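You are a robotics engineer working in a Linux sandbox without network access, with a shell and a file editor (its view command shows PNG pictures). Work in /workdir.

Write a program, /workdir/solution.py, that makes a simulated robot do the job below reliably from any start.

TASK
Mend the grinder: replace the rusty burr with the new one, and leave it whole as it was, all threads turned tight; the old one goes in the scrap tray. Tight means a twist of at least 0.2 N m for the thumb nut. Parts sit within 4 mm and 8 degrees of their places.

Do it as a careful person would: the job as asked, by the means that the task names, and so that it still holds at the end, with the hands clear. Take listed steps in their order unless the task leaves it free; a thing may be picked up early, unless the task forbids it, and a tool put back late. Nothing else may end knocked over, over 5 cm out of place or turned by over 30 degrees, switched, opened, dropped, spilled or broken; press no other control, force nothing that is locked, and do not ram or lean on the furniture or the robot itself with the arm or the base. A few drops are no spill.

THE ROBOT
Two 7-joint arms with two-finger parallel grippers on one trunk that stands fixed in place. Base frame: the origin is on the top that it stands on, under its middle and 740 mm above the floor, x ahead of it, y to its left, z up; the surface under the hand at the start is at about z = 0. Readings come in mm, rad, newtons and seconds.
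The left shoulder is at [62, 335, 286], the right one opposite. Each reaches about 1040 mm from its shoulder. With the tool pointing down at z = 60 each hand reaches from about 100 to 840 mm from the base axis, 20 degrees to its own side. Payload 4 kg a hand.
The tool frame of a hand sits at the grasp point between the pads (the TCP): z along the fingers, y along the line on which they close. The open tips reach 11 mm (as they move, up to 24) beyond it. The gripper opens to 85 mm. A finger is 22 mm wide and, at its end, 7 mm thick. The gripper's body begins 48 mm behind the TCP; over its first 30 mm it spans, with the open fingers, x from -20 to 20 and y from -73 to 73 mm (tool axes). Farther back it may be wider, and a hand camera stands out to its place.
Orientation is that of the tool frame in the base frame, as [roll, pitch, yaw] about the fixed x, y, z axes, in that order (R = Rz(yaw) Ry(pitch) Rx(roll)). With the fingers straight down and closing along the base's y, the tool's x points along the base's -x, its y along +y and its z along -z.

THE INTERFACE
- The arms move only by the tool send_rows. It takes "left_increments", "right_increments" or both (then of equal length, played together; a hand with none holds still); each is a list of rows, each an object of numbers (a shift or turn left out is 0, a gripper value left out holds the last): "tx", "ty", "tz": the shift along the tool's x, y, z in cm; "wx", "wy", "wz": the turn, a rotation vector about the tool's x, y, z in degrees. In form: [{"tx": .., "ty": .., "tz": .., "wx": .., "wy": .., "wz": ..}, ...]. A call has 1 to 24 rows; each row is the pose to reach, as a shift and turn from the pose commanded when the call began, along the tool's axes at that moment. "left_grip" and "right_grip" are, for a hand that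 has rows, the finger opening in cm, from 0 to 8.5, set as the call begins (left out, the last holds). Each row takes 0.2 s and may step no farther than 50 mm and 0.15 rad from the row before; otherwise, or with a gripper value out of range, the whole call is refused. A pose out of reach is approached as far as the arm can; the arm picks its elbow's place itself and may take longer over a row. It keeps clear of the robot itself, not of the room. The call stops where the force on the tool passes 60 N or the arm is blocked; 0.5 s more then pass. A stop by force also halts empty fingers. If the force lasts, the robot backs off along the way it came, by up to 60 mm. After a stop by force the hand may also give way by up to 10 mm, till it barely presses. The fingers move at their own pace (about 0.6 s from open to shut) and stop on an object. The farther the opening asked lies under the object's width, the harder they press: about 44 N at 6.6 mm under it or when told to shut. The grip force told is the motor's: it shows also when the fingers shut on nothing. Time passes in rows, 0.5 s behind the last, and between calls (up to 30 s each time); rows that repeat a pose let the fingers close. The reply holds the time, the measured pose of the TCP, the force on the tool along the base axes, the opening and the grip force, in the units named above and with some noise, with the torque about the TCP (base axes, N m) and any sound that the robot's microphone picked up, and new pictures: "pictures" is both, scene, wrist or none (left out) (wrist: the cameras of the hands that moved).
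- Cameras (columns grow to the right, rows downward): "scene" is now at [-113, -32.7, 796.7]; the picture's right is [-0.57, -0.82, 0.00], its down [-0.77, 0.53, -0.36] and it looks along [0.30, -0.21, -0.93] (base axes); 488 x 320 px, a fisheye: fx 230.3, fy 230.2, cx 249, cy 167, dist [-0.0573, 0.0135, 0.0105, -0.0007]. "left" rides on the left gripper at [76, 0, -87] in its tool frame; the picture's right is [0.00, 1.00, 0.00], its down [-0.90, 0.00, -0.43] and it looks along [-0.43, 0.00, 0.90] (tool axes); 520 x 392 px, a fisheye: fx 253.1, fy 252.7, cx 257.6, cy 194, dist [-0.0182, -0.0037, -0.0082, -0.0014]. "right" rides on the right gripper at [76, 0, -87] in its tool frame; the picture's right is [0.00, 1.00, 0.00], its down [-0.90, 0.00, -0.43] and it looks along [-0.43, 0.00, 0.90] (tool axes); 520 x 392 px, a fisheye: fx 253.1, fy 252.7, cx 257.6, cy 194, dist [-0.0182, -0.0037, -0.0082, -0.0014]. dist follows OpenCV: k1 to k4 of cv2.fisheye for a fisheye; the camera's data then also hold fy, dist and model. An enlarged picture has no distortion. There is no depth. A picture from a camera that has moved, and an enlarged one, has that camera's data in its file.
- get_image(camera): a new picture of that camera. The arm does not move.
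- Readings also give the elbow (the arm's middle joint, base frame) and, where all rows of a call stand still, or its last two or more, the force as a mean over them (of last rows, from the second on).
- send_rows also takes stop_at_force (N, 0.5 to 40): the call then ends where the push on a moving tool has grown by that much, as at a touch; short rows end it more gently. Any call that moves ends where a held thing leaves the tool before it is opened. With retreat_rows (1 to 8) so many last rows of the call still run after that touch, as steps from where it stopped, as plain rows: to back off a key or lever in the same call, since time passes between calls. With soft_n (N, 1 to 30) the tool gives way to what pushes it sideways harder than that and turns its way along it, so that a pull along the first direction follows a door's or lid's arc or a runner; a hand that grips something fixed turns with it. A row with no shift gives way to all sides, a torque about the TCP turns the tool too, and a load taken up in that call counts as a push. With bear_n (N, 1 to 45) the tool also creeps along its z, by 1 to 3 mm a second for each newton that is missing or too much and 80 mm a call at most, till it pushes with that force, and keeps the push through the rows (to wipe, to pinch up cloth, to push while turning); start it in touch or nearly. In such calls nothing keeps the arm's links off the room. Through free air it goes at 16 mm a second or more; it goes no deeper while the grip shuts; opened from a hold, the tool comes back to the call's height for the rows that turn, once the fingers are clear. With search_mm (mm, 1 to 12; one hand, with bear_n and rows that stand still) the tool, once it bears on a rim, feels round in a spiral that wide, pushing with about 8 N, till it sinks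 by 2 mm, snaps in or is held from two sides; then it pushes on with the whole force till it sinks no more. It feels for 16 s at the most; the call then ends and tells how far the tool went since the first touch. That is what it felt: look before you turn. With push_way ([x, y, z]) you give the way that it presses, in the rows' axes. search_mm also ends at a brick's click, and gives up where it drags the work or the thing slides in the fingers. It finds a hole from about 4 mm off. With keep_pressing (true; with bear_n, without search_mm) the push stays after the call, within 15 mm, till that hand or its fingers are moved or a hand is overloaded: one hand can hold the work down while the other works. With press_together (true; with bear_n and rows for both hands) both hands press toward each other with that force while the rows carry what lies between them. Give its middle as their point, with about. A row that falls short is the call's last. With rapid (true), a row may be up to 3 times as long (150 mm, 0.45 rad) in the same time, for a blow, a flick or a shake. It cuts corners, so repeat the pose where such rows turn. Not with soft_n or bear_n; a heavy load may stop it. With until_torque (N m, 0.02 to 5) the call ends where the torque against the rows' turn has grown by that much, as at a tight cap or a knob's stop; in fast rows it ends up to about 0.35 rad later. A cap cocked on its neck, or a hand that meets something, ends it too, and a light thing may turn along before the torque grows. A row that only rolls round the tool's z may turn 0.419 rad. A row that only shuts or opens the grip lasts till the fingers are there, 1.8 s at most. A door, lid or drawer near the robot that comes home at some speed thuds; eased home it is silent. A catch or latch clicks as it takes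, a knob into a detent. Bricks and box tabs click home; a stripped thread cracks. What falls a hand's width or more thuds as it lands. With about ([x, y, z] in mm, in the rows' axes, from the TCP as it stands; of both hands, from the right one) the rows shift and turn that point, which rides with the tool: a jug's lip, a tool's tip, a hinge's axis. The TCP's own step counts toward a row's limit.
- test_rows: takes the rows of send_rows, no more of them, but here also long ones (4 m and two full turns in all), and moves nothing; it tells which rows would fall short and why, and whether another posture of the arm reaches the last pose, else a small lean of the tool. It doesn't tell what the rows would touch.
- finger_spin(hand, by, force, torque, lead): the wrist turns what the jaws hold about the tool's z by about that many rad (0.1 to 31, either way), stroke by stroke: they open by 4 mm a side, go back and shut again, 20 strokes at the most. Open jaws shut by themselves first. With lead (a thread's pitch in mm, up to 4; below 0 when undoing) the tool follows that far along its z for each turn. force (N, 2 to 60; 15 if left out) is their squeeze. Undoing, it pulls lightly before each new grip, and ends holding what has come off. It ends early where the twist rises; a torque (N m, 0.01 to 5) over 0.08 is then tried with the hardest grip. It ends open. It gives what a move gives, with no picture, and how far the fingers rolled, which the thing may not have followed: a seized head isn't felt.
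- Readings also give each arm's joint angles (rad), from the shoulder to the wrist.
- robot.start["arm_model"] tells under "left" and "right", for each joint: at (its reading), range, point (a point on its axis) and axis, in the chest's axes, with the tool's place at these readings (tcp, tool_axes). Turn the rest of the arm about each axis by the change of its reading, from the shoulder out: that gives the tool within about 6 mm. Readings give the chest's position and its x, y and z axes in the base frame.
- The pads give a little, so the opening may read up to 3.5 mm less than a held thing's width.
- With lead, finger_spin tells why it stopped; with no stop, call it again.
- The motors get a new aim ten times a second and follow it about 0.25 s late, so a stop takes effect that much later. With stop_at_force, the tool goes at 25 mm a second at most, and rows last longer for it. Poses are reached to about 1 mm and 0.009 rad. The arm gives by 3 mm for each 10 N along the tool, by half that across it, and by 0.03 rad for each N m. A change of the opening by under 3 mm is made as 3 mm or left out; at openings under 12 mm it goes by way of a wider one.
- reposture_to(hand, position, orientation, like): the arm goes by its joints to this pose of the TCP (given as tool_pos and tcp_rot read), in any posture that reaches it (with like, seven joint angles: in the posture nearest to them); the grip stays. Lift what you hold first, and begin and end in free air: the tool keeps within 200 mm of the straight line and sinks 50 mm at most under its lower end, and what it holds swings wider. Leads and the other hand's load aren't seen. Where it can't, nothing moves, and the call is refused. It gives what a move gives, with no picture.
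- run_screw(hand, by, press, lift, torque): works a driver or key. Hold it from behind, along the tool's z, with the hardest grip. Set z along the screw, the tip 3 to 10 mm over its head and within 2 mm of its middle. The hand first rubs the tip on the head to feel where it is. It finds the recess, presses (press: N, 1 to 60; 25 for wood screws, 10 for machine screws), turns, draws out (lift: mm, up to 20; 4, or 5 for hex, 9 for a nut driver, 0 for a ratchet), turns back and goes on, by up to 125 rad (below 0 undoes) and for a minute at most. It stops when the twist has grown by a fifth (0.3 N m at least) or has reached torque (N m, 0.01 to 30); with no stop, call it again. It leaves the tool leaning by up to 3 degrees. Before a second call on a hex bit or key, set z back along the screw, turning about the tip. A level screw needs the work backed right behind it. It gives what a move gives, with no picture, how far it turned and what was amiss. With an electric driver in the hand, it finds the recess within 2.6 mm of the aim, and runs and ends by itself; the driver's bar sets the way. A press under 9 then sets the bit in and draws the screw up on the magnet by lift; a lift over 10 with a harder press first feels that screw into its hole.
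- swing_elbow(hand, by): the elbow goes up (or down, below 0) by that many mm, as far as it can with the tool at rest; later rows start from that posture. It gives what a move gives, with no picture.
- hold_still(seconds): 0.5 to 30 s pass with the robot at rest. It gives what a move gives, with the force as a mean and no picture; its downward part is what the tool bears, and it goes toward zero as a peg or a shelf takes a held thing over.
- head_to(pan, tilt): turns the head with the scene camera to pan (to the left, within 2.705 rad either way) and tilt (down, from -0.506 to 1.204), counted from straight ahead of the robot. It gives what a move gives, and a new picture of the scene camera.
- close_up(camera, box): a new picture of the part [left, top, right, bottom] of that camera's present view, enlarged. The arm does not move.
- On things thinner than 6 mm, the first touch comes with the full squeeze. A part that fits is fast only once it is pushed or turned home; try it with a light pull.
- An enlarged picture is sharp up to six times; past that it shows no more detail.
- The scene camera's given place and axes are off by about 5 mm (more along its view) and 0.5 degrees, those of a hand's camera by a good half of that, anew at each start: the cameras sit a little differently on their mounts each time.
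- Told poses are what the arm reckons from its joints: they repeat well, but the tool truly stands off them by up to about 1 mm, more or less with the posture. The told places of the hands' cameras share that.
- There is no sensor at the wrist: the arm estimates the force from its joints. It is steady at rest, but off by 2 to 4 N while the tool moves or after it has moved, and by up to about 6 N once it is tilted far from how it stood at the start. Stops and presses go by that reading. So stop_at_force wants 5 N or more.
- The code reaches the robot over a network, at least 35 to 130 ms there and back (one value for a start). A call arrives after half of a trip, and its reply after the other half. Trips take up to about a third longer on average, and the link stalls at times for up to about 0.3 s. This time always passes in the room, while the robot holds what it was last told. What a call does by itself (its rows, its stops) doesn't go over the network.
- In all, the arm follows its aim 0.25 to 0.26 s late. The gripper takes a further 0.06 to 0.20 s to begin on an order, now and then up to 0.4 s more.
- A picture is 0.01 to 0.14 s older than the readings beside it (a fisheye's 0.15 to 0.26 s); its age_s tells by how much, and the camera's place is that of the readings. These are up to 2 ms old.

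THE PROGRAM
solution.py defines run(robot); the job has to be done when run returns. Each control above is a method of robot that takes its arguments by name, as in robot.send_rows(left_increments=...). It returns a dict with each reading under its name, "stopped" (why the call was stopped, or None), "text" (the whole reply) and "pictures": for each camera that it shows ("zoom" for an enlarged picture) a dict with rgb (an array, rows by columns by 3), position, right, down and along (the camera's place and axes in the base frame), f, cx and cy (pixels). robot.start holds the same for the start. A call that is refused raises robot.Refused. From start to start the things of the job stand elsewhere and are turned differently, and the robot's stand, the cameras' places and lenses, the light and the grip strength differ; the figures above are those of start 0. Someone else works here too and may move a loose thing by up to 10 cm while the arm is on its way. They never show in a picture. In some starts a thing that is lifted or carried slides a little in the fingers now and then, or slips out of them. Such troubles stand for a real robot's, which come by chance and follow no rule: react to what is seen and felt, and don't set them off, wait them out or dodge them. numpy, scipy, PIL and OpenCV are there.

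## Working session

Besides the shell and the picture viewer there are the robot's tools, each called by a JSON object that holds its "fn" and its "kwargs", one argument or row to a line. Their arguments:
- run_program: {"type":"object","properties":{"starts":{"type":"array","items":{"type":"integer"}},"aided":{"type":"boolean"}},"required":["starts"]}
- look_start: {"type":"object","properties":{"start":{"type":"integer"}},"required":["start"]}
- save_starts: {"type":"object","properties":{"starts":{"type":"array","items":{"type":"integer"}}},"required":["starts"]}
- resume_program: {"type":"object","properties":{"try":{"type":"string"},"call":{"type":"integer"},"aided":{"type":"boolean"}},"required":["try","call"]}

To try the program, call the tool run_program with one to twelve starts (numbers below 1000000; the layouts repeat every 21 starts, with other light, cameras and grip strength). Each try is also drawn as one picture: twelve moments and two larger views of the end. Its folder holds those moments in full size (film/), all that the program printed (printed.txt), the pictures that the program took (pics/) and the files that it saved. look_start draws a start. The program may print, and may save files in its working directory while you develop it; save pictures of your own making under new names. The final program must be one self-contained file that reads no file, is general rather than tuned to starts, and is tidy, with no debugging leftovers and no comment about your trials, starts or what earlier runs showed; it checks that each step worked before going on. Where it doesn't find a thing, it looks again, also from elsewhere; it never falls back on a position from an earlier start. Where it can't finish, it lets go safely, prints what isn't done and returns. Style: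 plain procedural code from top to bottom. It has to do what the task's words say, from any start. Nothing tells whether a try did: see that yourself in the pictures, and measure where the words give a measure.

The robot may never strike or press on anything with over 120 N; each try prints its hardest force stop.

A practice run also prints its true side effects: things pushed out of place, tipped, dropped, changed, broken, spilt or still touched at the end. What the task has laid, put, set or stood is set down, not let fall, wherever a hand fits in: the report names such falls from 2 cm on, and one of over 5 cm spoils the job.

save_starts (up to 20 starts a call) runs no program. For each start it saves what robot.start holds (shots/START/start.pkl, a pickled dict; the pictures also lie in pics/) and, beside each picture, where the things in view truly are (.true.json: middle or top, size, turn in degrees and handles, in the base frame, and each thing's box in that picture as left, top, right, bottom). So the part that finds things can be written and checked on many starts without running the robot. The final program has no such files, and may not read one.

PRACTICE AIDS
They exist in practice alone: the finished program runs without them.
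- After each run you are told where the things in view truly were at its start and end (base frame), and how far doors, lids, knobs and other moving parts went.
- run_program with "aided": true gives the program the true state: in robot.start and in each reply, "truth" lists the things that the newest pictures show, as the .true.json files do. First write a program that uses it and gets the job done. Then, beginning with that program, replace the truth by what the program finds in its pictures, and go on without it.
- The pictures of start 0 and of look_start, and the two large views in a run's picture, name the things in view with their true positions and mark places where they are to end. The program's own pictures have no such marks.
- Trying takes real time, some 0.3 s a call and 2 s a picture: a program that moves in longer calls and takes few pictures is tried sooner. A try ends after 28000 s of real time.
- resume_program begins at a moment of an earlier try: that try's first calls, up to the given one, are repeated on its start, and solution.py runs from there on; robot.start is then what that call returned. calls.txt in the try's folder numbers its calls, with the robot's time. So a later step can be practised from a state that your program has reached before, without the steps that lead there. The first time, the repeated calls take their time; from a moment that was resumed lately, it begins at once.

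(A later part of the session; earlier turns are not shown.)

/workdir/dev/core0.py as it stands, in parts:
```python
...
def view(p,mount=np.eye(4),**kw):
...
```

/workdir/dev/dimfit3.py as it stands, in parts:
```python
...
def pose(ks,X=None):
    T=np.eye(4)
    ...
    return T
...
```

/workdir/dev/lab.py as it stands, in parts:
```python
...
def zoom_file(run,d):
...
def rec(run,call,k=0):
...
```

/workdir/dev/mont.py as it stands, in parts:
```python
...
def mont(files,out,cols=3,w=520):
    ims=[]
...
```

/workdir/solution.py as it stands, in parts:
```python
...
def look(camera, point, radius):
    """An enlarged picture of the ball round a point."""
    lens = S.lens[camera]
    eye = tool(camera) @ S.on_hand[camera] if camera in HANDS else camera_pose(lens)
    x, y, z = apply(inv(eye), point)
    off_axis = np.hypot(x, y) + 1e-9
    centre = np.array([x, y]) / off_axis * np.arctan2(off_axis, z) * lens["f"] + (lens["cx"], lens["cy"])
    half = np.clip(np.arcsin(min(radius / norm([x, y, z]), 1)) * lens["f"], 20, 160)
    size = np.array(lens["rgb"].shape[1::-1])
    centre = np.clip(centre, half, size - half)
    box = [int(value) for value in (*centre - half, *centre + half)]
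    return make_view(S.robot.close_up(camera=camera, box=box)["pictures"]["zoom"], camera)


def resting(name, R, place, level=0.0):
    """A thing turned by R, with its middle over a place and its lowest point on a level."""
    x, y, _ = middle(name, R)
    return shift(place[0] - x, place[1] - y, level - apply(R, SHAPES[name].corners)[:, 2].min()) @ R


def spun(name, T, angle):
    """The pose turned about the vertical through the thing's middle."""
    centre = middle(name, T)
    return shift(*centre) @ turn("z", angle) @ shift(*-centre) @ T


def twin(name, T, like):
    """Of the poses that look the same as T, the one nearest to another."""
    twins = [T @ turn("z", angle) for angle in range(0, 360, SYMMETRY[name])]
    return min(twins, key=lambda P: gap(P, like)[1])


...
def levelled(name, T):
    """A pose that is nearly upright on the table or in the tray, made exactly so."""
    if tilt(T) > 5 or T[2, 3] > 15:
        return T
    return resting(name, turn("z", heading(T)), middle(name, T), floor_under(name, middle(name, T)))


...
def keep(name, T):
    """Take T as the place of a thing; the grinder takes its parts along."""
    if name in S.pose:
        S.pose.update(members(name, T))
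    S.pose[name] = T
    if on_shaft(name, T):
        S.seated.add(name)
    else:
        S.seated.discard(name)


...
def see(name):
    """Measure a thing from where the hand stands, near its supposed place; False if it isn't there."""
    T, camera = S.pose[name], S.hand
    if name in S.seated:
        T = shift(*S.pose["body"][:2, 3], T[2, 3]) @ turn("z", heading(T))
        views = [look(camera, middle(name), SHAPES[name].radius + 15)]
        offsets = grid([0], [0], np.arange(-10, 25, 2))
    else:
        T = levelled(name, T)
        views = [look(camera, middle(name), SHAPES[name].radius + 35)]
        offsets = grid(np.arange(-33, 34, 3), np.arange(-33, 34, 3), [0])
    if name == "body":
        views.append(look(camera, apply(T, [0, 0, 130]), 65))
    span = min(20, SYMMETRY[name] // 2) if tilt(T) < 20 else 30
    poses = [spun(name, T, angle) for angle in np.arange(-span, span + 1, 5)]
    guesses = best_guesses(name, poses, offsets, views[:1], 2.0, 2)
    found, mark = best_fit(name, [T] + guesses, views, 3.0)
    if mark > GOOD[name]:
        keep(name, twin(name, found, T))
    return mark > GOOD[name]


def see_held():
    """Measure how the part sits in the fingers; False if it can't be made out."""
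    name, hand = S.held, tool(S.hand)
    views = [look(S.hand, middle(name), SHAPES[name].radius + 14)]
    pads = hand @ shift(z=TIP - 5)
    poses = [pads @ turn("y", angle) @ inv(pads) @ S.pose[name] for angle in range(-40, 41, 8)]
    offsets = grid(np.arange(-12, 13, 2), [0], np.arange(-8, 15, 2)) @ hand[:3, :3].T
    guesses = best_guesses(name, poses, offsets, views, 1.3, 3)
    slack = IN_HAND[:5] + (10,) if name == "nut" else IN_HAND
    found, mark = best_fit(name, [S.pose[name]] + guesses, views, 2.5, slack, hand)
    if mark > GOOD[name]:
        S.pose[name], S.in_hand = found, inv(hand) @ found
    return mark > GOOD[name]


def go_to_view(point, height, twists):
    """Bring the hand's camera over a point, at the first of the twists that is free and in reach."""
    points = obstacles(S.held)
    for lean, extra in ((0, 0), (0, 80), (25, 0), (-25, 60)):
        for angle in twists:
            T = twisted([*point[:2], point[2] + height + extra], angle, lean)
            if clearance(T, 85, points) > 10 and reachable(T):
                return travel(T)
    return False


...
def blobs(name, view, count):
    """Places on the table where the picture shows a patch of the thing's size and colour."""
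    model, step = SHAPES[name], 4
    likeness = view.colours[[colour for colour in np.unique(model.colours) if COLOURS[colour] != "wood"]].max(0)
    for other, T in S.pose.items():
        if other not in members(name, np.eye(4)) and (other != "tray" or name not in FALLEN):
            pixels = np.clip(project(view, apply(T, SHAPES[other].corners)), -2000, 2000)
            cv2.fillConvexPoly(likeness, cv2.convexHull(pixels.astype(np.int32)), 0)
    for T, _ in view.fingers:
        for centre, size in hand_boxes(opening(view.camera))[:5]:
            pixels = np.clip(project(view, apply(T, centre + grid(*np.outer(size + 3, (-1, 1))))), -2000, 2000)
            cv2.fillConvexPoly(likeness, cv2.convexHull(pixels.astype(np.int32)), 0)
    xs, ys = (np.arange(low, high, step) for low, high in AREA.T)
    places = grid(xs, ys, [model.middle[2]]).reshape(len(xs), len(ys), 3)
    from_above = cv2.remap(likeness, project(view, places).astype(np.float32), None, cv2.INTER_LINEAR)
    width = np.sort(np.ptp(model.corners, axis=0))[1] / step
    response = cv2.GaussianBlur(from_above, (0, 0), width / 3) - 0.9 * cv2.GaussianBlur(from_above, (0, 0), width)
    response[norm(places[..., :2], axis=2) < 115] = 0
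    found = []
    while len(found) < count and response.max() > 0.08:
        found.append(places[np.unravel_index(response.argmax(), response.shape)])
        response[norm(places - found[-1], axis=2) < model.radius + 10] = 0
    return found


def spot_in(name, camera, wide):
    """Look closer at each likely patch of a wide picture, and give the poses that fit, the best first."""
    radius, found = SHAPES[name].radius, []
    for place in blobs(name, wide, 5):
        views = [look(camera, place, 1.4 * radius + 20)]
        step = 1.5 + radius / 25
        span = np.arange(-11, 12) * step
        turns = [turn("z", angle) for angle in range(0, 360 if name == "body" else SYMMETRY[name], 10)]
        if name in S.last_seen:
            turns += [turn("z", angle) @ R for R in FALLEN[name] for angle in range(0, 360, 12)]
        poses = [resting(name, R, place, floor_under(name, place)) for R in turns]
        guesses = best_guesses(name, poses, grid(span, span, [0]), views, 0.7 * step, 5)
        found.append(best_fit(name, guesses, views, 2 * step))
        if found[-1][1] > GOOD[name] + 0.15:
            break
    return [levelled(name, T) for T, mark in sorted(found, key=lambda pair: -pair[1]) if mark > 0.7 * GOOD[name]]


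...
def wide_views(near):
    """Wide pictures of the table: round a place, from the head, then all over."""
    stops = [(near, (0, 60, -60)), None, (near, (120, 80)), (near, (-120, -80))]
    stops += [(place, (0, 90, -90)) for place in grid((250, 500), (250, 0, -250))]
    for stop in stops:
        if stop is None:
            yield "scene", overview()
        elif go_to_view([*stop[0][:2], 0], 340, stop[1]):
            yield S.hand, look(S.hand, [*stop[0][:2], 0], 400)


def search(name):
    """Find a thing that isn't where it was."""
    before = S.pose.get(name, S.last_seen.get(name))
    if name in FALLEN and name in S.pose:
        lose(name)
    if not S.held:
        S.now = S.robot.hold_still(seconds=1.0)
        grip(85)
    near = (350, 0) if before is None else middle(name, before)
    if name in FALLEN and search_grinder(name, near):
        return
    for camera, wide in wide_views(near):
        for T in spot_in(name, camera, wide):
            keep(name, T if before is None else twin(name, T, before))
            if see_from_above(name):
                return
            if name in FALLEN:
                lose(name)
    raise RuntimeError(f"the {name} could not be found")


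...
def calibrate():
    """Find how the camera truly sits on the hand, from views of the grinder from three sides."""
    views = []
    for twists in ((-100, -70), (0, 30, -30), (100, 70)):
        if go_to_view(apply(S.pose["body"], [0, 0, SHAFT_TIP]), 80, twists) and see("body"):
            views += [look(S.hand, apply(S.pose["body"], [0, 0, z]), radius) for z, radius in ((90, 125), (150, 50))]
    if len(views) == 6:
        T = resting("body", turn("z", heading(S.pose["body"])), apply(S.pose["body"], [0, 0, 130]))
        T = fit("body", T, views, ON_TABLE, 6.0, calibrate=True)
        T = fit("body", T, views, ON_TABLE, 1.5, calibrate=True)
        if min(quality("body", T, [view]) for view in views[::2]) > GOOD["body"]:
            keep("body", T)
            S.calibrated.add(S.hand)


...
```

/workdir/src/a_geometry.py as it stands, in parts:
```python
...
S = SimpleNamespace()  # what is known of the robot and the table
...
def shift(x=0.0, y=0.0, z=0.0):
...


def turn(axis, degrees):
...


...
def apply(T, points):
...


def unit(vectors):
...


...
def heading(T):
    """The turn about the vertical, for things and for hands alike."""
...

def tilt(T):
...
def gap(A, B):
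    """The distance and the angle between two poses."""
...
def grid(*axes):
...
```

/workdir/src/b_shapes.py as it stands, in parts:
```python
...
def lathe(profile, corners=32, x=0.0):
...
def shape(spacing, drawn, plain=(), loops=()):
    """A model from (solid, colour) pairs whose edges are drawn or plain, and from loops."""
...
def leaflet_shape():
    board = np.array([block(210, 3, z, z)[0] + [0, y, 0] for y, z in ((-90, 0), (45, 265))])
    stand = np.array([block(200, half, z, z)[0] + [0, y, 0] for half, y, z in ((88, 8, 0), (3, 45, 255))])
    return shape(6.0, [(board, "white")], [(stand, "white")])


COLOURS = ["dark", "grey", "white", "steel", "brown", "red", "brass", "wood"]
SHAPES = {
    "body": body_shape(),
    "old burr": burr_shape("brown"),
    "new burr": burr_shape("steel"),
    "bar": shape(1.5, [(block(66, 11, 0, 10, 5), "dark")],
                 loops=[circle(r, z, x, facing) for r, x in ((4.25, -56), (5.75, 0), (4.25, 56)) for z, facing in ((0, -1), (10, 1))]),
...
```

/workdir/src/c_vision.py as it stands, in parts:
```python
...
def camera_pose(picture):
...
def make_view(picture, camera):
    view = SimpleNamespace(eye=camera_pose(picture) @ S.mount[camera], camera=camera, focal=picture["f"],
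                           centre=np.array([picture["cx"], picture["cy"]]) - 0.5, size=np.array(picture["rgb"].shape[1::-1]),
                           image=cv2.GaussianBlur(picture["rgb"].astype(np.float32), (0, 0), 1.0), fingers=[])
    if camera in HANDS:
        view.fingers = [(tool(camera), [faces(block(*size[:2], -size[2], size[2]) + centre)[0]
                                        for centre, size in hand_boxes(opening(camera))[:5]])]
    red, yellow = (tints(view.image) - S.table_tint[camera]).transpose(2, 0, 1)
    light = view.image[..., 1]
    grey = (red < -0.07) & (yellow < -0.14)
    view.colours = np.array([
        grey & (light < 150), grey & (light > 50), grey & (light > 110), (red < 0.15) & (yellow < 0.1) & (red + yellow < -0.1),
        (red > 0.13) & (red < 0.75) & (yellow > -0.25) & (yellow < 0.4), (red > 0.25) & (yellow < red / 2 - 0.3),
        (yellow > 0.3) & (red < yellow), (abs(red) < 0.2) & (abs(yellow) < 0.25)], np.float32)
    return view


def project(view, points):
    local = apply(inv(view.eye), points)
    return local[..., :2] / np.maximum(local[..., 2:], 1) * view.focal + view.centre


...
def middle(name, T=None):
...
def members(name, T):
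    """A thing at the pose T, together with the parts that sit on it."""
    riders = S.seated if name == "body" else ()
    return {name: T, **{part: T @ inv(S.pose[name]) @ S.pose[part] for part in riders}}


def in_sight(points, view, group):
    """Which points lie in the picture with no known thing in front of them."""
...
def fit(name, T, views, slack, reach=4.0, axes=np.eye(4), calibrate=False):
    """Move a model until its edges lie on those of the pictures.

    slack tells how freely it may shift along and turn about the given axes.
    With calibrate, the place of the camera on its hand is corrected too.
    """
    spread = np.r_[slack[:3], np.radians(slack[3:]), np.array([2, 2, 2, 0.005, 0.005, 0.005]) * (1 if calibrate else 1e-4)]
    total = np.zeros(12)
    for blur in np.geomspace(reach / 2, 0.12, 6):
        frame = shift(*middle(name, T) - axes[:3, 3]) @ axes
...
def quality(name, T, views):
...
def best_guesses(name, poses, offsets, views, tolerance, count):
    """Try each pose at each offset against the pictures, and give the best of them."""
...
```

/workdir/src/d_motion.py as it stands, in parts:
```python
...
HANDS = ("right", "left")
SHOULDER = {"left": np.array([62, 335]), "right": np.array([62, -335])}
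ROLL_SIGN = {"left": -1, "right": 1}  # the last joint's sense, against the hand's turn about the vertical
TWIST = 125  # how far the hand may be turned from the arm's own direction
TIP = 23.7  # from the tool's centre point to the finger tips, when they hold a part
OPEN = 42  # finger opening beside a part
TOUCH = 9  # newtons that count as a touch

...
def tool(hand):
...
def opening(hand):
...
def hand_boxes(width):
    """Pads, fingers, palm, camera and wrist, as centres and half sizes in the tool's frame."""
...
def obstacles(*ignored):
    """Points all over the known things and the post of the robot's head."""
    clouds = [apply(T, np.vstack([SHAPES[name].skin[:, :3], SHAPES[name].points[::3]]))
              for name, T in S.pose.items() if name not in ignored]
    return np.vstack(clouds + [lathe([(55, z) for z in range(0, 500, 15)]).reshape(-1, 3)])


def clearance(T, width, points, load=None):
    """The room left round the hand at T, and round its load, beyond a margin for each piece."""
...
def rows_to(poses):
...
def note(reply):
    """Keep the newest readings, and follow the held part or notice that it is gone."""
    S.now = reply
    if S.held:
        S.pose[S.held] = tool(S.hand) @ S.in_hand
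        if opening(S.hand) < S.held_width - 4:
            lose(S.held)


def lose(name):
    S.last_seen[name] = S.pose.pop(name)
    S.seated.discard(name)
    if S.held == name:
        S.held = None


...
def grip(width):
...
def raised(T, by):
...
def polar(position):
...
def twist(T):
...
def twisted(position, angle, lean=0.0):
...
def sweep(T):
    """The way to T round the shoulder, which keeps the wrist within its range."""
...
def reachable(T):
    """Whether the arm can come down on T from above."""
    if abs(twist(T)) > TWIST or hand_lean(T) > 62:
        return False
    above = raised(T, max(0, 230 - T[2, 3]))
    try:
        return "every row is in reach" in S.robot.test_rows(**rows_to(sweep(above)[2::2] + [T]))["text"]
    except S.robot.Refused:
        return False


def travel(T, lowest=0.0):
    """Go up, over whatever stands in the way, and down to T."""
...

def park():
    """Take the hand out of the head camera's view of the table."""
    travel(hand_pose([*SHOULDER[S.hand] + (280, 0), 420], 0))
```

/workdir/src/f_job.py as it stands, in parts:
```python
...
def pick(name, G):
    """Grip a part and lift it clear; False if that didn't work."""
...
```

```bash
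cd /workdir && grep -h "lose(\|thud" runs/015*/log.txt runs/016_start{0,1,2,3,10}/log.txt | cut -c1-200; grep -n "fit bar" runs/016_start1/log.txt | cut -c1-150; grep -c "pick(.*True" runs/015*/log.txt runs/016_start{0,1,2,3,10}/log.txt
```

```text
 288.1 #201      lose(bar) -> [272.0, -240.0, 153.0]
 221.6 #153      lose(crank) -> [205.0, 110.0, 168.0]
 349.5 #255      * send_rows [462.4, 317.9, 223.9] F [0.3, 1.2, 0.5] w 0.0 ['heard: thud', 'stopped in row 7 (left hand): the held thing left the tool; the commanded pose is now the measured one']
 349.5 #255      lose(bar) -> [463.0, 319.0, 199.0]
 218.4 #136        lose(crank) -> [198.0, 153.0, 153.0]
48: 195.5 #132      fit bar left[132] q=0.80 e=0.80 c=0.96 [289.5, -5.7, 143.4] h57 t0.6 [true d[-0.4, 0.3, 0.4] h57 t0]
52: 207.8 #139        fit bar left[139] held q=0.79 e=0.79 c=0.83 [272.5, -240.0, 44.7] h50 t0.5 [true d[-0.5, -0.0, -0.3] h50 t1]
55: 214.4 #144      fit bar left[144] q=0.86 e=0.86 c=0.88 [271.5, -240.8, 0.0] h50 t0.0 [true d[-0.5, -0.8, 0.0] h49 t0]
92: 279.0 #195      fit bar left[195] q=0.86 e=0.86 c=0.86 [271.3, -240.6, -0.0] h50 t0.0 [true d[-0.7, -0.6, -0.0] h49 t0]
101: 294.9 #207      fit bar left[207] q=0.77 e=0.77 c=0.92 [279.3, -242.9, -0.0] h53 t0.0 [true d[-1.7, 0.1, -0.0] h53 t180]
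102: 298.2 #210      fit bar left[210] q=0.80 e=0.80 c=0.88 [279.5, -243.4, -0.0] h53 t0.0 [true d[-1.5, -0.4, -0.0] h53 t180]
104: 302.6 #215      fit bar left[215] q=0.86 e=0.86 c=0.88 [278.8, -242.9, -0.0] h53 t0.0 [true d[-2.2, 0.1, -0.0] h53 t180]
108: 313.6 #222        fit bar left[222] held q=0.73 e=0.73 c=0.92 [290.7, -5.0, 197.5] h57 t0.3 [true d[-0.3, -0.0, -0.5] h57 t180]
117: 322.1 #230        fit bar left[230] held q=0.70 e=0.70 c=0.95 [289.9, -6.0, 143.3] h57 t0.2 [true d[-1.0, -0.0, 0.3] h57 t180]
120: 325.4 #235      fit bar left[235] q=0.80 e=0.80 c=0.97 [289.8, -6.5, 142.7] h57 t0.2 [true d[-1.2, -0.5, -0.3] h57 t180]
runs/015_start6/log.txt:8
runs/016_start0/log.txt:10
runs/016_start1/log.txt:9
runs/016_start2/log.txt:9
runs/016_start3/log.txt:8
runs/016_start10/log.txt:10
```

```bash
cd /workdir && python3 - <<'EOF'
exec(open('/workdir/dev/lab.py').read())
run='016_start1'
ims=[]
for c in (195,215,132,235):
    r=rec(run,c); d=[d for d in r['views'] if d['call']==c][0]
    im=cv2.imread(zoom_file(run,d)); ims.append((255*(im/255.)**0.6).astype(np.uint8))
mont(ims,'/tmp/a.png',4,500)
EOF
sed -n 93,100p runs/016_start1/log.txt | cut -c1-260
```

```text
 286.5 #199      feel True aim [271.3, -240.6, 55.2] off [0.58, 0.35, 0.2] F [0.8, -1.7, -1.8]
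 286.5 #199    pick(bar) -> True w=22.1
 286.5 #199    insert()
 288.1 #201      * send_rows [272.4, -240.9, 177.6] F [-0.5, 0.1, -0.8] w 0.0 ['stopped in row 5 (left hand): the held thing left the tool; the commanded pose is now the measured one']
 288.1 #201      lose(bar) -> [272.0, -240.0, 153.0]
 288.1 #201    insert() -> False
 288.1 #201    search(bar)
 291.2 #203      search_grinder(bar)
```

View /tmp/a.png

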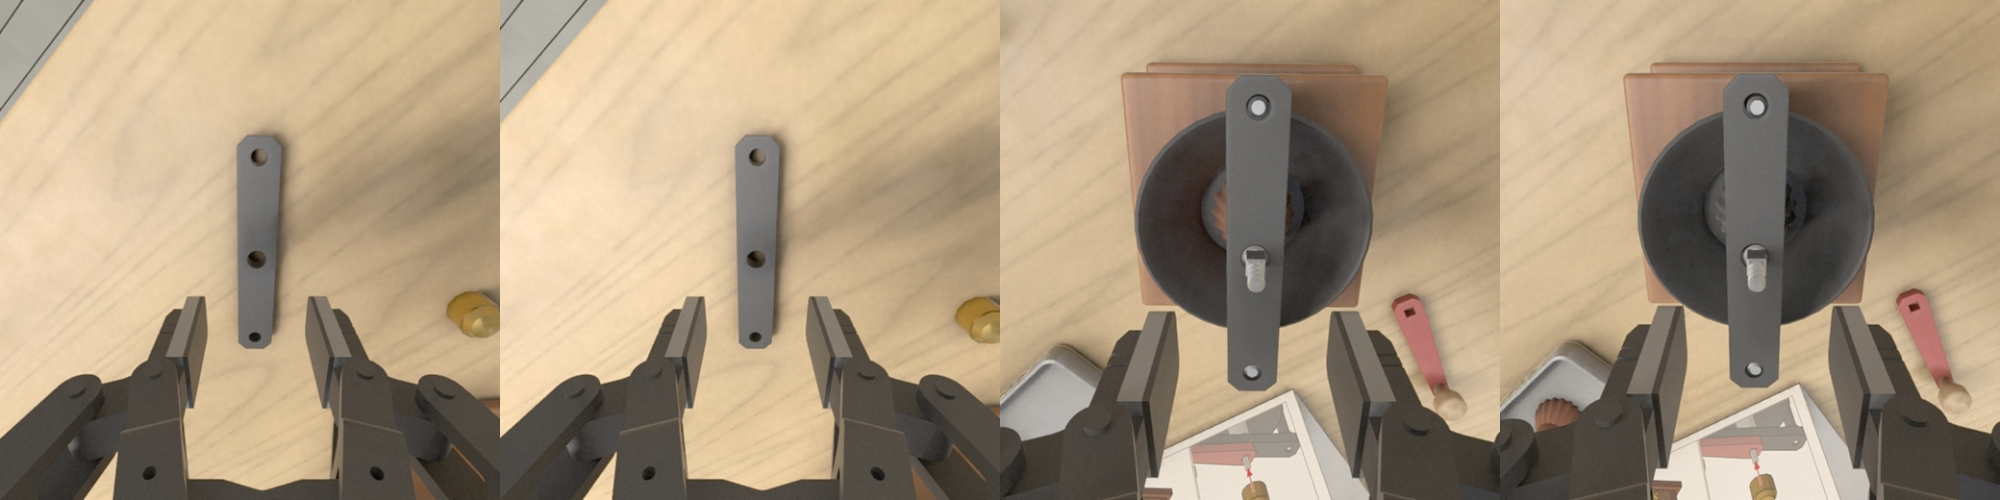

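```bash
cd /workdir && cp -r src /tmp/src_v1 && python3 - <<'EOF'
import re
def sub(f,a,b,n=1):
    s=open(f).read(); assert s.count(a)>=1,(f,a); open(f,'w').write(s.replace(a,b) if n==0 else s.replace(a,b,n))
B,C,D='src/b_shapes.py','src/c_vision.py','src/d_motion.py'
sub(B,'return shape(6.0, [(board, "white")], [(stand, "white")])','return shape(6.0, [(board, "odd")], [(stand, "odd")])')
sub(B,'COLOURS = ["dark", "grey", "white", "steel", "brown", "red", "brass", "wood"]','COLOURS = ["dark", "grey", "steel", "brown", "red", "brass", "wood", "odd"]  # odd is anything but bare table')
sub(C,'''    view.colours = np.array([
        grey & (light < 150), grey & (light > 50), grey & (light > 110), (red < 0.15) & (yellow < 0.1) & (red + yellow < -0.1),
        (red > 0.13) & (red < 0.75) & (yellow > -0.25) & (yellow < 0.4), (red > 0.25) & (yellow < red / 2 - 0.3),
        (yellow > 0.3) & (red < yellow), (abs(red) < 0.2) & (abs(yellow) < 0.25)], np.float32)
''','''    view.colours = np.array([
        grey & (light < 150),
        grey & (light > 50),
        (red < 0.15) & (yellow < 0.1) & (red + yellow < -0.1),
        (red > 0.13) & (red < 0.75) & (yellow > -0.25) & (yellow < 0.4),
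        (red > 0.25) & (yellow < red / 2 - 0.3),
        (yellow > 0.3) & (red < yellow),
        (abs(red) < 0.2) & (abs(yellow) < 0.25),
        (abs(red) > 0.12) | (abs(yellow) > 0.17) | (light < 0.75 * cv2.medianBlur(light.astype(np.uint8), 51)),
    ], np.float32)
''')
sub(C,'''    riders = S.seated if name == "body" else ()
    return {name: T, **{part: T @ inv(S.pose[name]) @ S.pose[part] for part in riders}}''','''    riders = S.seated if name == "body" else {}
    return {name: T, **{part: T @ seat for part, seat in riders.items()}}''')
sub(D,'''ROLL_SIGN = {"left": -1, "right": 1}  # the last joint's sense, against the hand's turn about the vertical''',
'''POSTS = np.array([(0, 0), (60, 330), (60, -330)])  # where the robot's trunk and arms stand on the table
SENSE = {"left": -1, "right": 1}  # of the first and last joints, against a turn about the vertical''')
sub(D,'OPEN = 42  # finger opening beside a part\n','SPARE = 13  # how much wider than a part the fingers open\n')
sub(D,'ROLL_SIGN','SENSE',0)
sub(D,'''    """Points all over the known things and the post of the robot's head."""''','''    """Points all over the known things, the robot's posts and the bounds of the table."""''')
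sub(D,'''    return np.vstack(clouds + [lathe([(55, z) for z in range(0, 500, 15)]).reshape(-1, 3)])''','''    return np.vstack(clouds + S.fixtures)''')
sub(D,'''    S.now = reply
    if S.held:''','''    S.now, S.in_reach = reply, {}
    if S.held:''')
sub(D,'    S.seated.discard(name)\n','    S.seated.pop(name, None)\n')
sub(D,'''    above = raised(T, max(0, 230 - T[2, 3]))
    try:
        return "every row is in reach" in S.robot.test_rows(**rows_to(sweep(above)[2::2] + [T]))["text"]
    except S.robot.Refused:
        return False
''','''    key = tuple(np.round(T[:3] / (0.2, 0.2, 0.2, 15)).ravel())
    if key not in S.in_reach:
        way = sweep(raised(T, max(0, 230 - T[2, 3])))[2::2] + [T]
        try:
            S.in_reach[key] = "every row is in reach" in S.robot.test_rows(**rows_to(way))["text"]
        except S.robot.Refused:
            S.in_reach[key] = False
    return S.in_reach[key]
''')
sub(D,'''def park():''','''def unwind():
    """Bring the elbow back in line with the hand, if the first joint has crept round toward its end."""
    azimuth, angle = polar(S.aim[:3, 3])[1], np.clip(twist(S.aim), -TWIST, TWIST)
    posture = np.radians([SENSE[S.hand] * azimuth, 0, 0, 90, 0, 90, SENSE[S.hand] * angle])
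    if abs(S.now[S.hand + "_joint angles"][0] - posture[0]) < 1.0:
        return
    T = twisted(apply(shift(*SHOULDER[S.hand]) @ turn("z", azimuth), [320, 0, 400]), angle)
    travel(T)
    try:
        note(S.robot.reposture_to(hand=S.hand, position=T[:3, 3].tolist(), like=posture.tolist(),
                                  orientation=Rotation.from_matrix(T[:3, :3]).as_euler("xyz").tolist()))
        S.aim = tool(S.hand)
    except S.robot.Refused:
        print("The arm keeps its posture.")


def park():''')
EOF
cat > src/e_finding.py <<'EOF'
# ---------------------------------------------------------------- finding things

AREA = np.array([(0, -420), (760, 520)])  # the part of the table that is searched
SHAFT_TIP = 176
SYMMETRY = {"nut": 30, "old burr": 10, "new burr": 10, "bar": 180, "body": 180, "tray": 180, "crank": 360}
TELLTALE = {"nut": "brass", "old burr": "brown", "new burr": "odd", "bar": "dark", "body": "brown", "tray": "grey", "crank": "red"}
GOOD = {"nut": 0.5, "old burr": 0.4, "new burr": 0.4, "bar": 0.5, "body": 0.4, "tray": 0.4, "crank": 0.5, "leaflet": 0.55}
BURR_RESTS = [turn("y", 101), turn("y", 180)]
FALLEN = {"nut": [turn("y", 90) @ turn("z", 15), turn("y", 167)], "old burr": BURR_RESTS, "new burr": BURR_RESTS,
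          "bar": [turn("x", 90)], "crank": [turn("x", 90), turn("x", -90), turn("x", 180) @ turn("y", -19)]}
ON_TABLE = (10, 10, 0.02, 0.01, 0.01, 10)  # how freely a fit may shift (mm) and turn (degrees)
ON_SHAFT = (0.3, 0.3, 4, 1, 1, 10)
IN_HAND = (6, 0.3, 6, 0.5, 10, 0.5)
LOOSE = (10, 10, 3, 8, 8, 10)
FROM_AFAR = (20, 20, 6, 0.3, 0.3, 10)


def look(camera, point, radius):
    """An enlarged picture of the ball round a point."""
    lens = S.lens[camera]
    eye = tool(camera) @ S.on_hand[camera] if camera in HANDS else camera_pose(lens)
    x, y, z = apply(inv(eye), point)
    off_axis = np.hypot(x, y) + 1e-9
    centre = np.array([x, y]) / off_axis * np.arctan2(off_axis, z) * lens["f"] + (lens["cx"], lens["cy"])
    half = np.clip(np.arcsin(min(radius / norm([x, y, z]), 1)) * lens["f"], 20, 160)
    size = np.array(lens["rgb"].shape[1::-1])
    centre = np.clip(centre, half, size - half)
    box = [int(value) for value in (*centre - half, *centre + half)]
    return make_view(S.robot.close_up(camera=camera, box=box)["pictures"]["zoom"], camera)


def resting(name, R, place, level=0.0):
    """A thing turned by R, with its middle over a place and its lowest point on a level."""
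    x, y, _ = middle(name, R)
    return shift(place[0] - x, place[1] - y, level - underside(name, R)) @ R


def spun(name, T, angle):
    """The pose turned about the vertical through the thing's middle."""
    centre = middle(name, T)
    return shift(*centre) @ turn("z", angle) @ shift(*-centre) @ T


def twin(name, T, like):
    """Of the poses that look the same as T, the one nearest to another."""
    twins = [T @ turn("z", angle) for angle in range(0, 360, SYMMETRY[name])]
    return min(twins, key=lambda P: gap(P, like)[1])


def underside(name, T):
    return apply(T, SHAPES[name].corners)[:, 2].min()


def on_table(places, margin=0.0):
    """Which places lie on the tabletop, this far from its edges and from the robot's posts."""
    flat = np.asarray(places)[..., :2]
    inside = (flat @ S.table[:, :2].T + S.table[:, 2] < -margin).all(-1)
    return inside & (norm(flat[..., None, :] - POSTS, axis=-1) > 60 + margin).all(-1)


def in_tray(point):
    return "tray" in S.pose and (abs(apply(inv(S.pose["tray"]), point)[:2]) < (60, 45)).all()


def floor_under(name, point):
    return 4.0 if name in FALLEN and in_tray(point) else 0.0


def levelled(name, T):
    """A pose that is nearly upright on the table or in the tray, made exactly so."""
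    if tilt(T) > 5 or T[2, 3] > 25:
        return T
    return resting(name, turn("z", heading(T)), middle(name, T), floor_under(name, middle(name, T)))


def on_shaft(name, T):
    return name in FALLEN and "body" in S.pose and tilt(T) < 12 and 85 < T[2, 3] < SHAFT_TIP - 2 \
        and norm(T[:2, 3] - S.pose["body"][:2, 3]) < 3


def slack_of(name, T, camera):
    if on_shaft(name, T):
        return ON_SHAFT
    if tilt(T) > 1 or T[2, 3] > 25:
        return LOOSE
    return ON_TABLE if camera in S.calibrated else FROM_AFAR


def keep(name, T):
    """Take T as the place of a thing; the grinder takes its parts along."""
    S.seated.pop(name, None)
    S.pose.update(members(name, T))
    if on_shaft(name, T):
        S.seated[name] = inv(S.pose["body"]) @ T


def best_fit(name, guesses, views, reach, slack=None, axes=np.eye(4)):
    fits = [fit(name, T, views, slack or slack_of(name, T, views[0].camera), reach, axes) for T in guesses]
    marks = [quality(name, T, views) for T in fits]
    return fits[int(np.argmax(marks))], max(marks)


def see(name):
    """Measure a thing from where the hand stands, near its supposed place; False if it isn't there."""
    T, camera = S.pose[name], S.hand
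    if name in S.seated:
        T = shift(*S.pose["body"][:2, 3], T[2, 3]) @ turn("z", heading(T))
        views = [look(camera, middle(name), SHAPES[name].radius + 15)]
        offsets = grid([0], [0], np.arange(-10, 25, 2))
    else:
        T = levelled(name, T)
        views = [look(camera, middle(name), SHAPES[name].radius + 35)]
        offsets = grid(np.arange(-33, 34, 3), np.arange(-33, 34, 3), [0])
    if name == "body":
        views.append(look(camera, apply(T, [0, 0, 130]), 65))
    span = min(20, SYMMETRY[name] // 2) if tilt(T) < 20 else 30
    poses = [spun(name, T, angle) for angle in np.arange(-span, span + 1, 5)]
    guesses = best_guesses(name, poses, offsets, views[:1], 2.0, 2)
    found, mark = best_fit(name, [T] + guesses, views, 3.0)
    if mark > GOOD[name]:
        keep(name, twin(name, found, T))
    return mark > GOOD[name]


def see_held():
    """Measure how the part sits in the fingers; False if it can't be made out."""
    name, hand = S.held, tool(S.hand)
    views = [look(S.hand, middle(name), SHAPES[name].radius + 14)]
    pads = hand @ shift(z=TIP - 5)
    poses = [pads @ turn("y", angle) @ inv(pads) @ S.pose[name] for angle in range(-40, 41, 8)]
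    offsets = grid(np.arange(-12, 13, 2), [0], np.arange(-8, 15, 2)) @ hand[:3, :3].T
    guesses = best_guesses(name, poses, offsets, views, 1.3, 3)
    slack = IN_HAND[:5] + (10,) if name == "nut" else IN_HAND
    found, mark = best_fit(name, [S.pose[name]] + guesses, views, 2.5, slack, hand)
    if mark > GOOD[name]:
        S.pose[name], S.in_hand = found, inv(hand) @ found
    return mark > GOOD[name]


def go_to_view(point, height, twists):
    """Bring the hand's camera over a point, at the first of the twists that is free and in reach."""
    unwind()
    points, outward = obstacles(S.held), unit(np.subtract(point[:2], SHOULDER[S.hand]))
    for aside, extra, lean in ((0, 0, 0), (0, 80, 0), (0, 0, -30), (-70, 60, 0), (110, 80, 0)):
        for angle in twists:
            T = twisted([*point[:2] + aside * outward, point[2] + height + extra], angle, lean)
            if clearance(T, 85, points) > 10 and reachable(T):
                return travel(T)
    return False


def see_from_above(name):
    top = apply(S.pose[name], SHAPES[name].corners)[:, 2].max()
    twists = sorted(range(-120, 121, 40), key=lambda angle: abs(angle - twist(S.aim)))
    return go_to_view([*middle(name)[:2], top], 100, twists) and see(name)


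def blobs(name, view, count):
    """Places on the table where the picture shows a patch of the thing's size and colour."""
    model, colour, step = SHAPES[name], COLOURS.index(TELLTALE[name]), 4
    likeness = view.colours[colour].copy()
    known = [apply(T, SHAPES[other].corners) for other, T in S.pose.items() if other not in members(name, np.eye(4))
             and (other != "tray" or TELLTALE[name] in ("odd", "dark"))]
    for T, _ in view.fingers:
        known += [apply(T, centre + grid(*np.outer(size, (-1, 1)))) for centre, size in hand_boxes(opening(view.camera))[:5]]
    for corners in known:
        hull = cv2.convexHull(np.clip(project(view, corners), -2000, 2000).astype(np.int32))
        cv2.fillConvexPoly(likeness, hull, 0)
        cv2.polylines(likeness, [hull], True, 0, 7)
    xs, ys = (np.arange(low, high, step) for low, high in AREA.T)
    places = grid(xs, ys, [min(model.middle[2], 45)]).reshape(len(xs), len(ys), 3)
    from_above = cv2.remap(likeness, project(view, places).astype(np.float32), None, cv2.INTER_LINEAR)
    width = np.sort(np.ptp(model.corners, axis=0))[1] / step
    response = cv2.GaussianBlur(from_above, (0, 0), width / 3) - 1.4 * cv2.GaussianBlur(from_above, (0, 0), 0.7 * width)
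    response[~on_table(places)] = 0
    found = []
    while len(found) < count and response.max() > 0.04:
        found.append(places[np.unravel_index(response.argmax(), response.shape)])
        response[norm(places - found[-1], axis=2) < model.radius + 10] = 0
    return found


def spot_in(name, camera, wide):
    """Look closer at each likely patch of a wide picture, and give the poses that fit, the best first."""
    radius, found = SHAPES[name].radius, []
    places = blobs(name, wide, 4)
    turns = [turn("z", angle) for angle in range(0, 360 if name == "body" else SYMMETRY[name], 10)]
    if name in S.last_seen:
        places += list(apply(S.pose["tray"], [(-25, 0, 10), (25, 0, 10)]))
        turns += [turn("z", angle) @ R for R in FALLEN[name] for angle in range(0, 360, 12)]
    for place in places:
        if not in_sight(place[None] + (0, 0, 30), wide, members(name, shift(z=-1000))).all():
            continue
        views = [look(camera, place, 1.4 * radius + 20)]
        step = 1.5 + radius / 25
        span = np.arange(-11, 12) * step
        poses = [resting(name, R, place, floor_under(name, place)) for R in turns]
        T, mark = best_fit(name, best_guesses(name, poses, grid(span, span, [0]), views, 0.7 * step, 5), views, 2 * step)
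        if mark > 0.7 * GOOD[name] and on_table(middle(name, T)):
            found.append((levelled(name, T), mark))
            if mark > GOOD[name] + 0.15:
                break
    return [T for T, _ in sorted(found, key=lambda pair: -pair[1])]


def overview():
    park()
    note(S.robot.head_to(pan=0.0, tilt=1.1))
    S.lens["scene"] = S.now["pictures"]["scene"]
    return look("scene", [330, 0, 0], 480)


def find_table(wide):
    """Outline the tabletop; whatever lies beyond it counts as a wall."""
    bare = cv2.morphologyEx(1 - wide.colours[COLOURS.index("odd")], cv2.MORPH_OPEN, np.ones((7, 7)))
    _, labels, stats, _ = cv2.connectedComponentsWithStats(bare.astype(np.uint8))
    pixels = np.argwhere(labels == 1 + stats[1:, cv2.CC_STAT_AREA].argmax())[:, ::-1]
    rays = np.column_stack([(pixels - wide.centre) / wide.focal, np.ones(len(pixels))]) @ wide.eye[:3, :3].T
    hull = ConvexHull(wide.eye[:2, 3] - rays[:, :2] * wide.eye[2, 3] / rays[:, 2:])
    S.table = hull.equations
    for a, b in hull.points[hull.simplices]:
        S.fixtures.append(np.array([(*spot, z) for spot in np.linspace(a, b, int(norm(b - a) / 20) + 2) for z in range(0, 500, 25)]))


def find_leaflet(wide):
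    """The leaflet stands with its face to the robot; it only has to be kept clear of."""
    places = grid(*(np.arange(low + 90, high, 130) for low, high in AREA.T))
    poses = [resting("leaflet", turn("z", angle), place) for place in places[places[:, 0] > 200] for angle in range(0, 360, 8)]
    poses = [T for T in poses if unit(T[:2, 3] - wide.eye[:2, 3]) @ T[:2, 1] > 0.2]
    span = np.arange(-65, 66, 10)
    T, mark = best_fit("leaflet", best_guesses("leaflet", poses, grid(span, span, [0]), [wide], 9, 6), [wide], 25)
    if mark > GOOD["leaflet"]:
        keep("leaflet", levelled("leaflet", T))


def wide_views(near):
    """Wide pictures of the table: round a place, from the head, then all over."""
    stops = [(near, (0, 60, -60)), None, (near, (120, 80)), (near, (-120, -80))]
    stops += [(place, (0, 90, -90)) for place in grid((220, 500), (300, 30, -240))]
    for stop in stops:
        if stop is None:
            yield "scene", overview()
        elif go_to_view([*stop[0][:2], 0], 340, stop[1]):
            yield S.hand, look(S.hand, [*stop[0][:2], 0], 400)


def search(name):
    """Find a thing that isn't where it was."""
    before = S.pose.get(name, S.last_seen.get(name))
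    if name in FALLEN and name in S.pose:
        lose(name)
    if not S.held:
        note(S.robot.hold_still(seconds=1.0))
        grip(85)
    near = (350, 0) if before is None else middle(name, before)[:2]
    if name in S.last_seen and norm(near - S.pose["body"][:2, 3]) < 100 and search_shaft(name):
        return
    for camera, wide in wide_views(near):
        for T in spot_in(name, camera, wide):
            keep(name, T if before is None else twin(name, T, before))
            if see_from_above(name):
                return
            if name in FALLEN:
                del S.pose[name]
    raise RuntimeError(f"the {name} could not be found")


def search_shaft(name):
    """Look for a part on the shaft, however high and however turned."""
    locate("body")
    views = [look(S.hand, apply(S.pose["body"], [0, 0, 150]), SHAPES[name].radius + 55)]
    poses = [S.pose["body"] @ S.seat[name] @ turn("z", angle) for angle in range(0, SYMMETRY[name], 5)]
    guesses = best_guesses(name, poses, grid([0], [0], np.arange(0, SHAFT_TIP - 2 - S.seat[name][2, 3], 2)), views, 1.5, 3)
    T, mark = best_fit(name, guesses, views, 3.0)
    if mark > GOOD[name]:
        keep(name, T)
    return mark > GOOD[name]


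def locate(name):
    if name not in S.pose or not see_from_above(name):
        search(name)


def calibrate():
    """Find how the camera truly sits on the hand, from views of the grinder from three sides."""
    views = []
    for twists in ((-100, -70), (0, 30, -30), (100, 70)):
        if go_to_view(apply(S.pose["body"], [0, 0, SHAFT_TIP]), 80, twists) and see("body"):
            views += [look(S.hand, apply(S.pose["body"], [0, 0, z]), radius) for z, radius in ((90, 125), (150, 50))]
    if len(views) == 6:
        T = resting("body", turn("z", heading(S.pose["body"])), apply(S.pose["body"], [0, 0, 130]))
        T = fit("body", T, views, ON_TABLE, 6.0, calibrate=True)
        T = fit("body", T, views, ON_TABLE, 1.5, calibrate=True)
        if min(quality("body", T, [view]) for view in views[::2]) > GOOD["body"]:
            keep("body", T)
            S.calibrated.add(S.hand)


EOF
```

```text
(no output)
```

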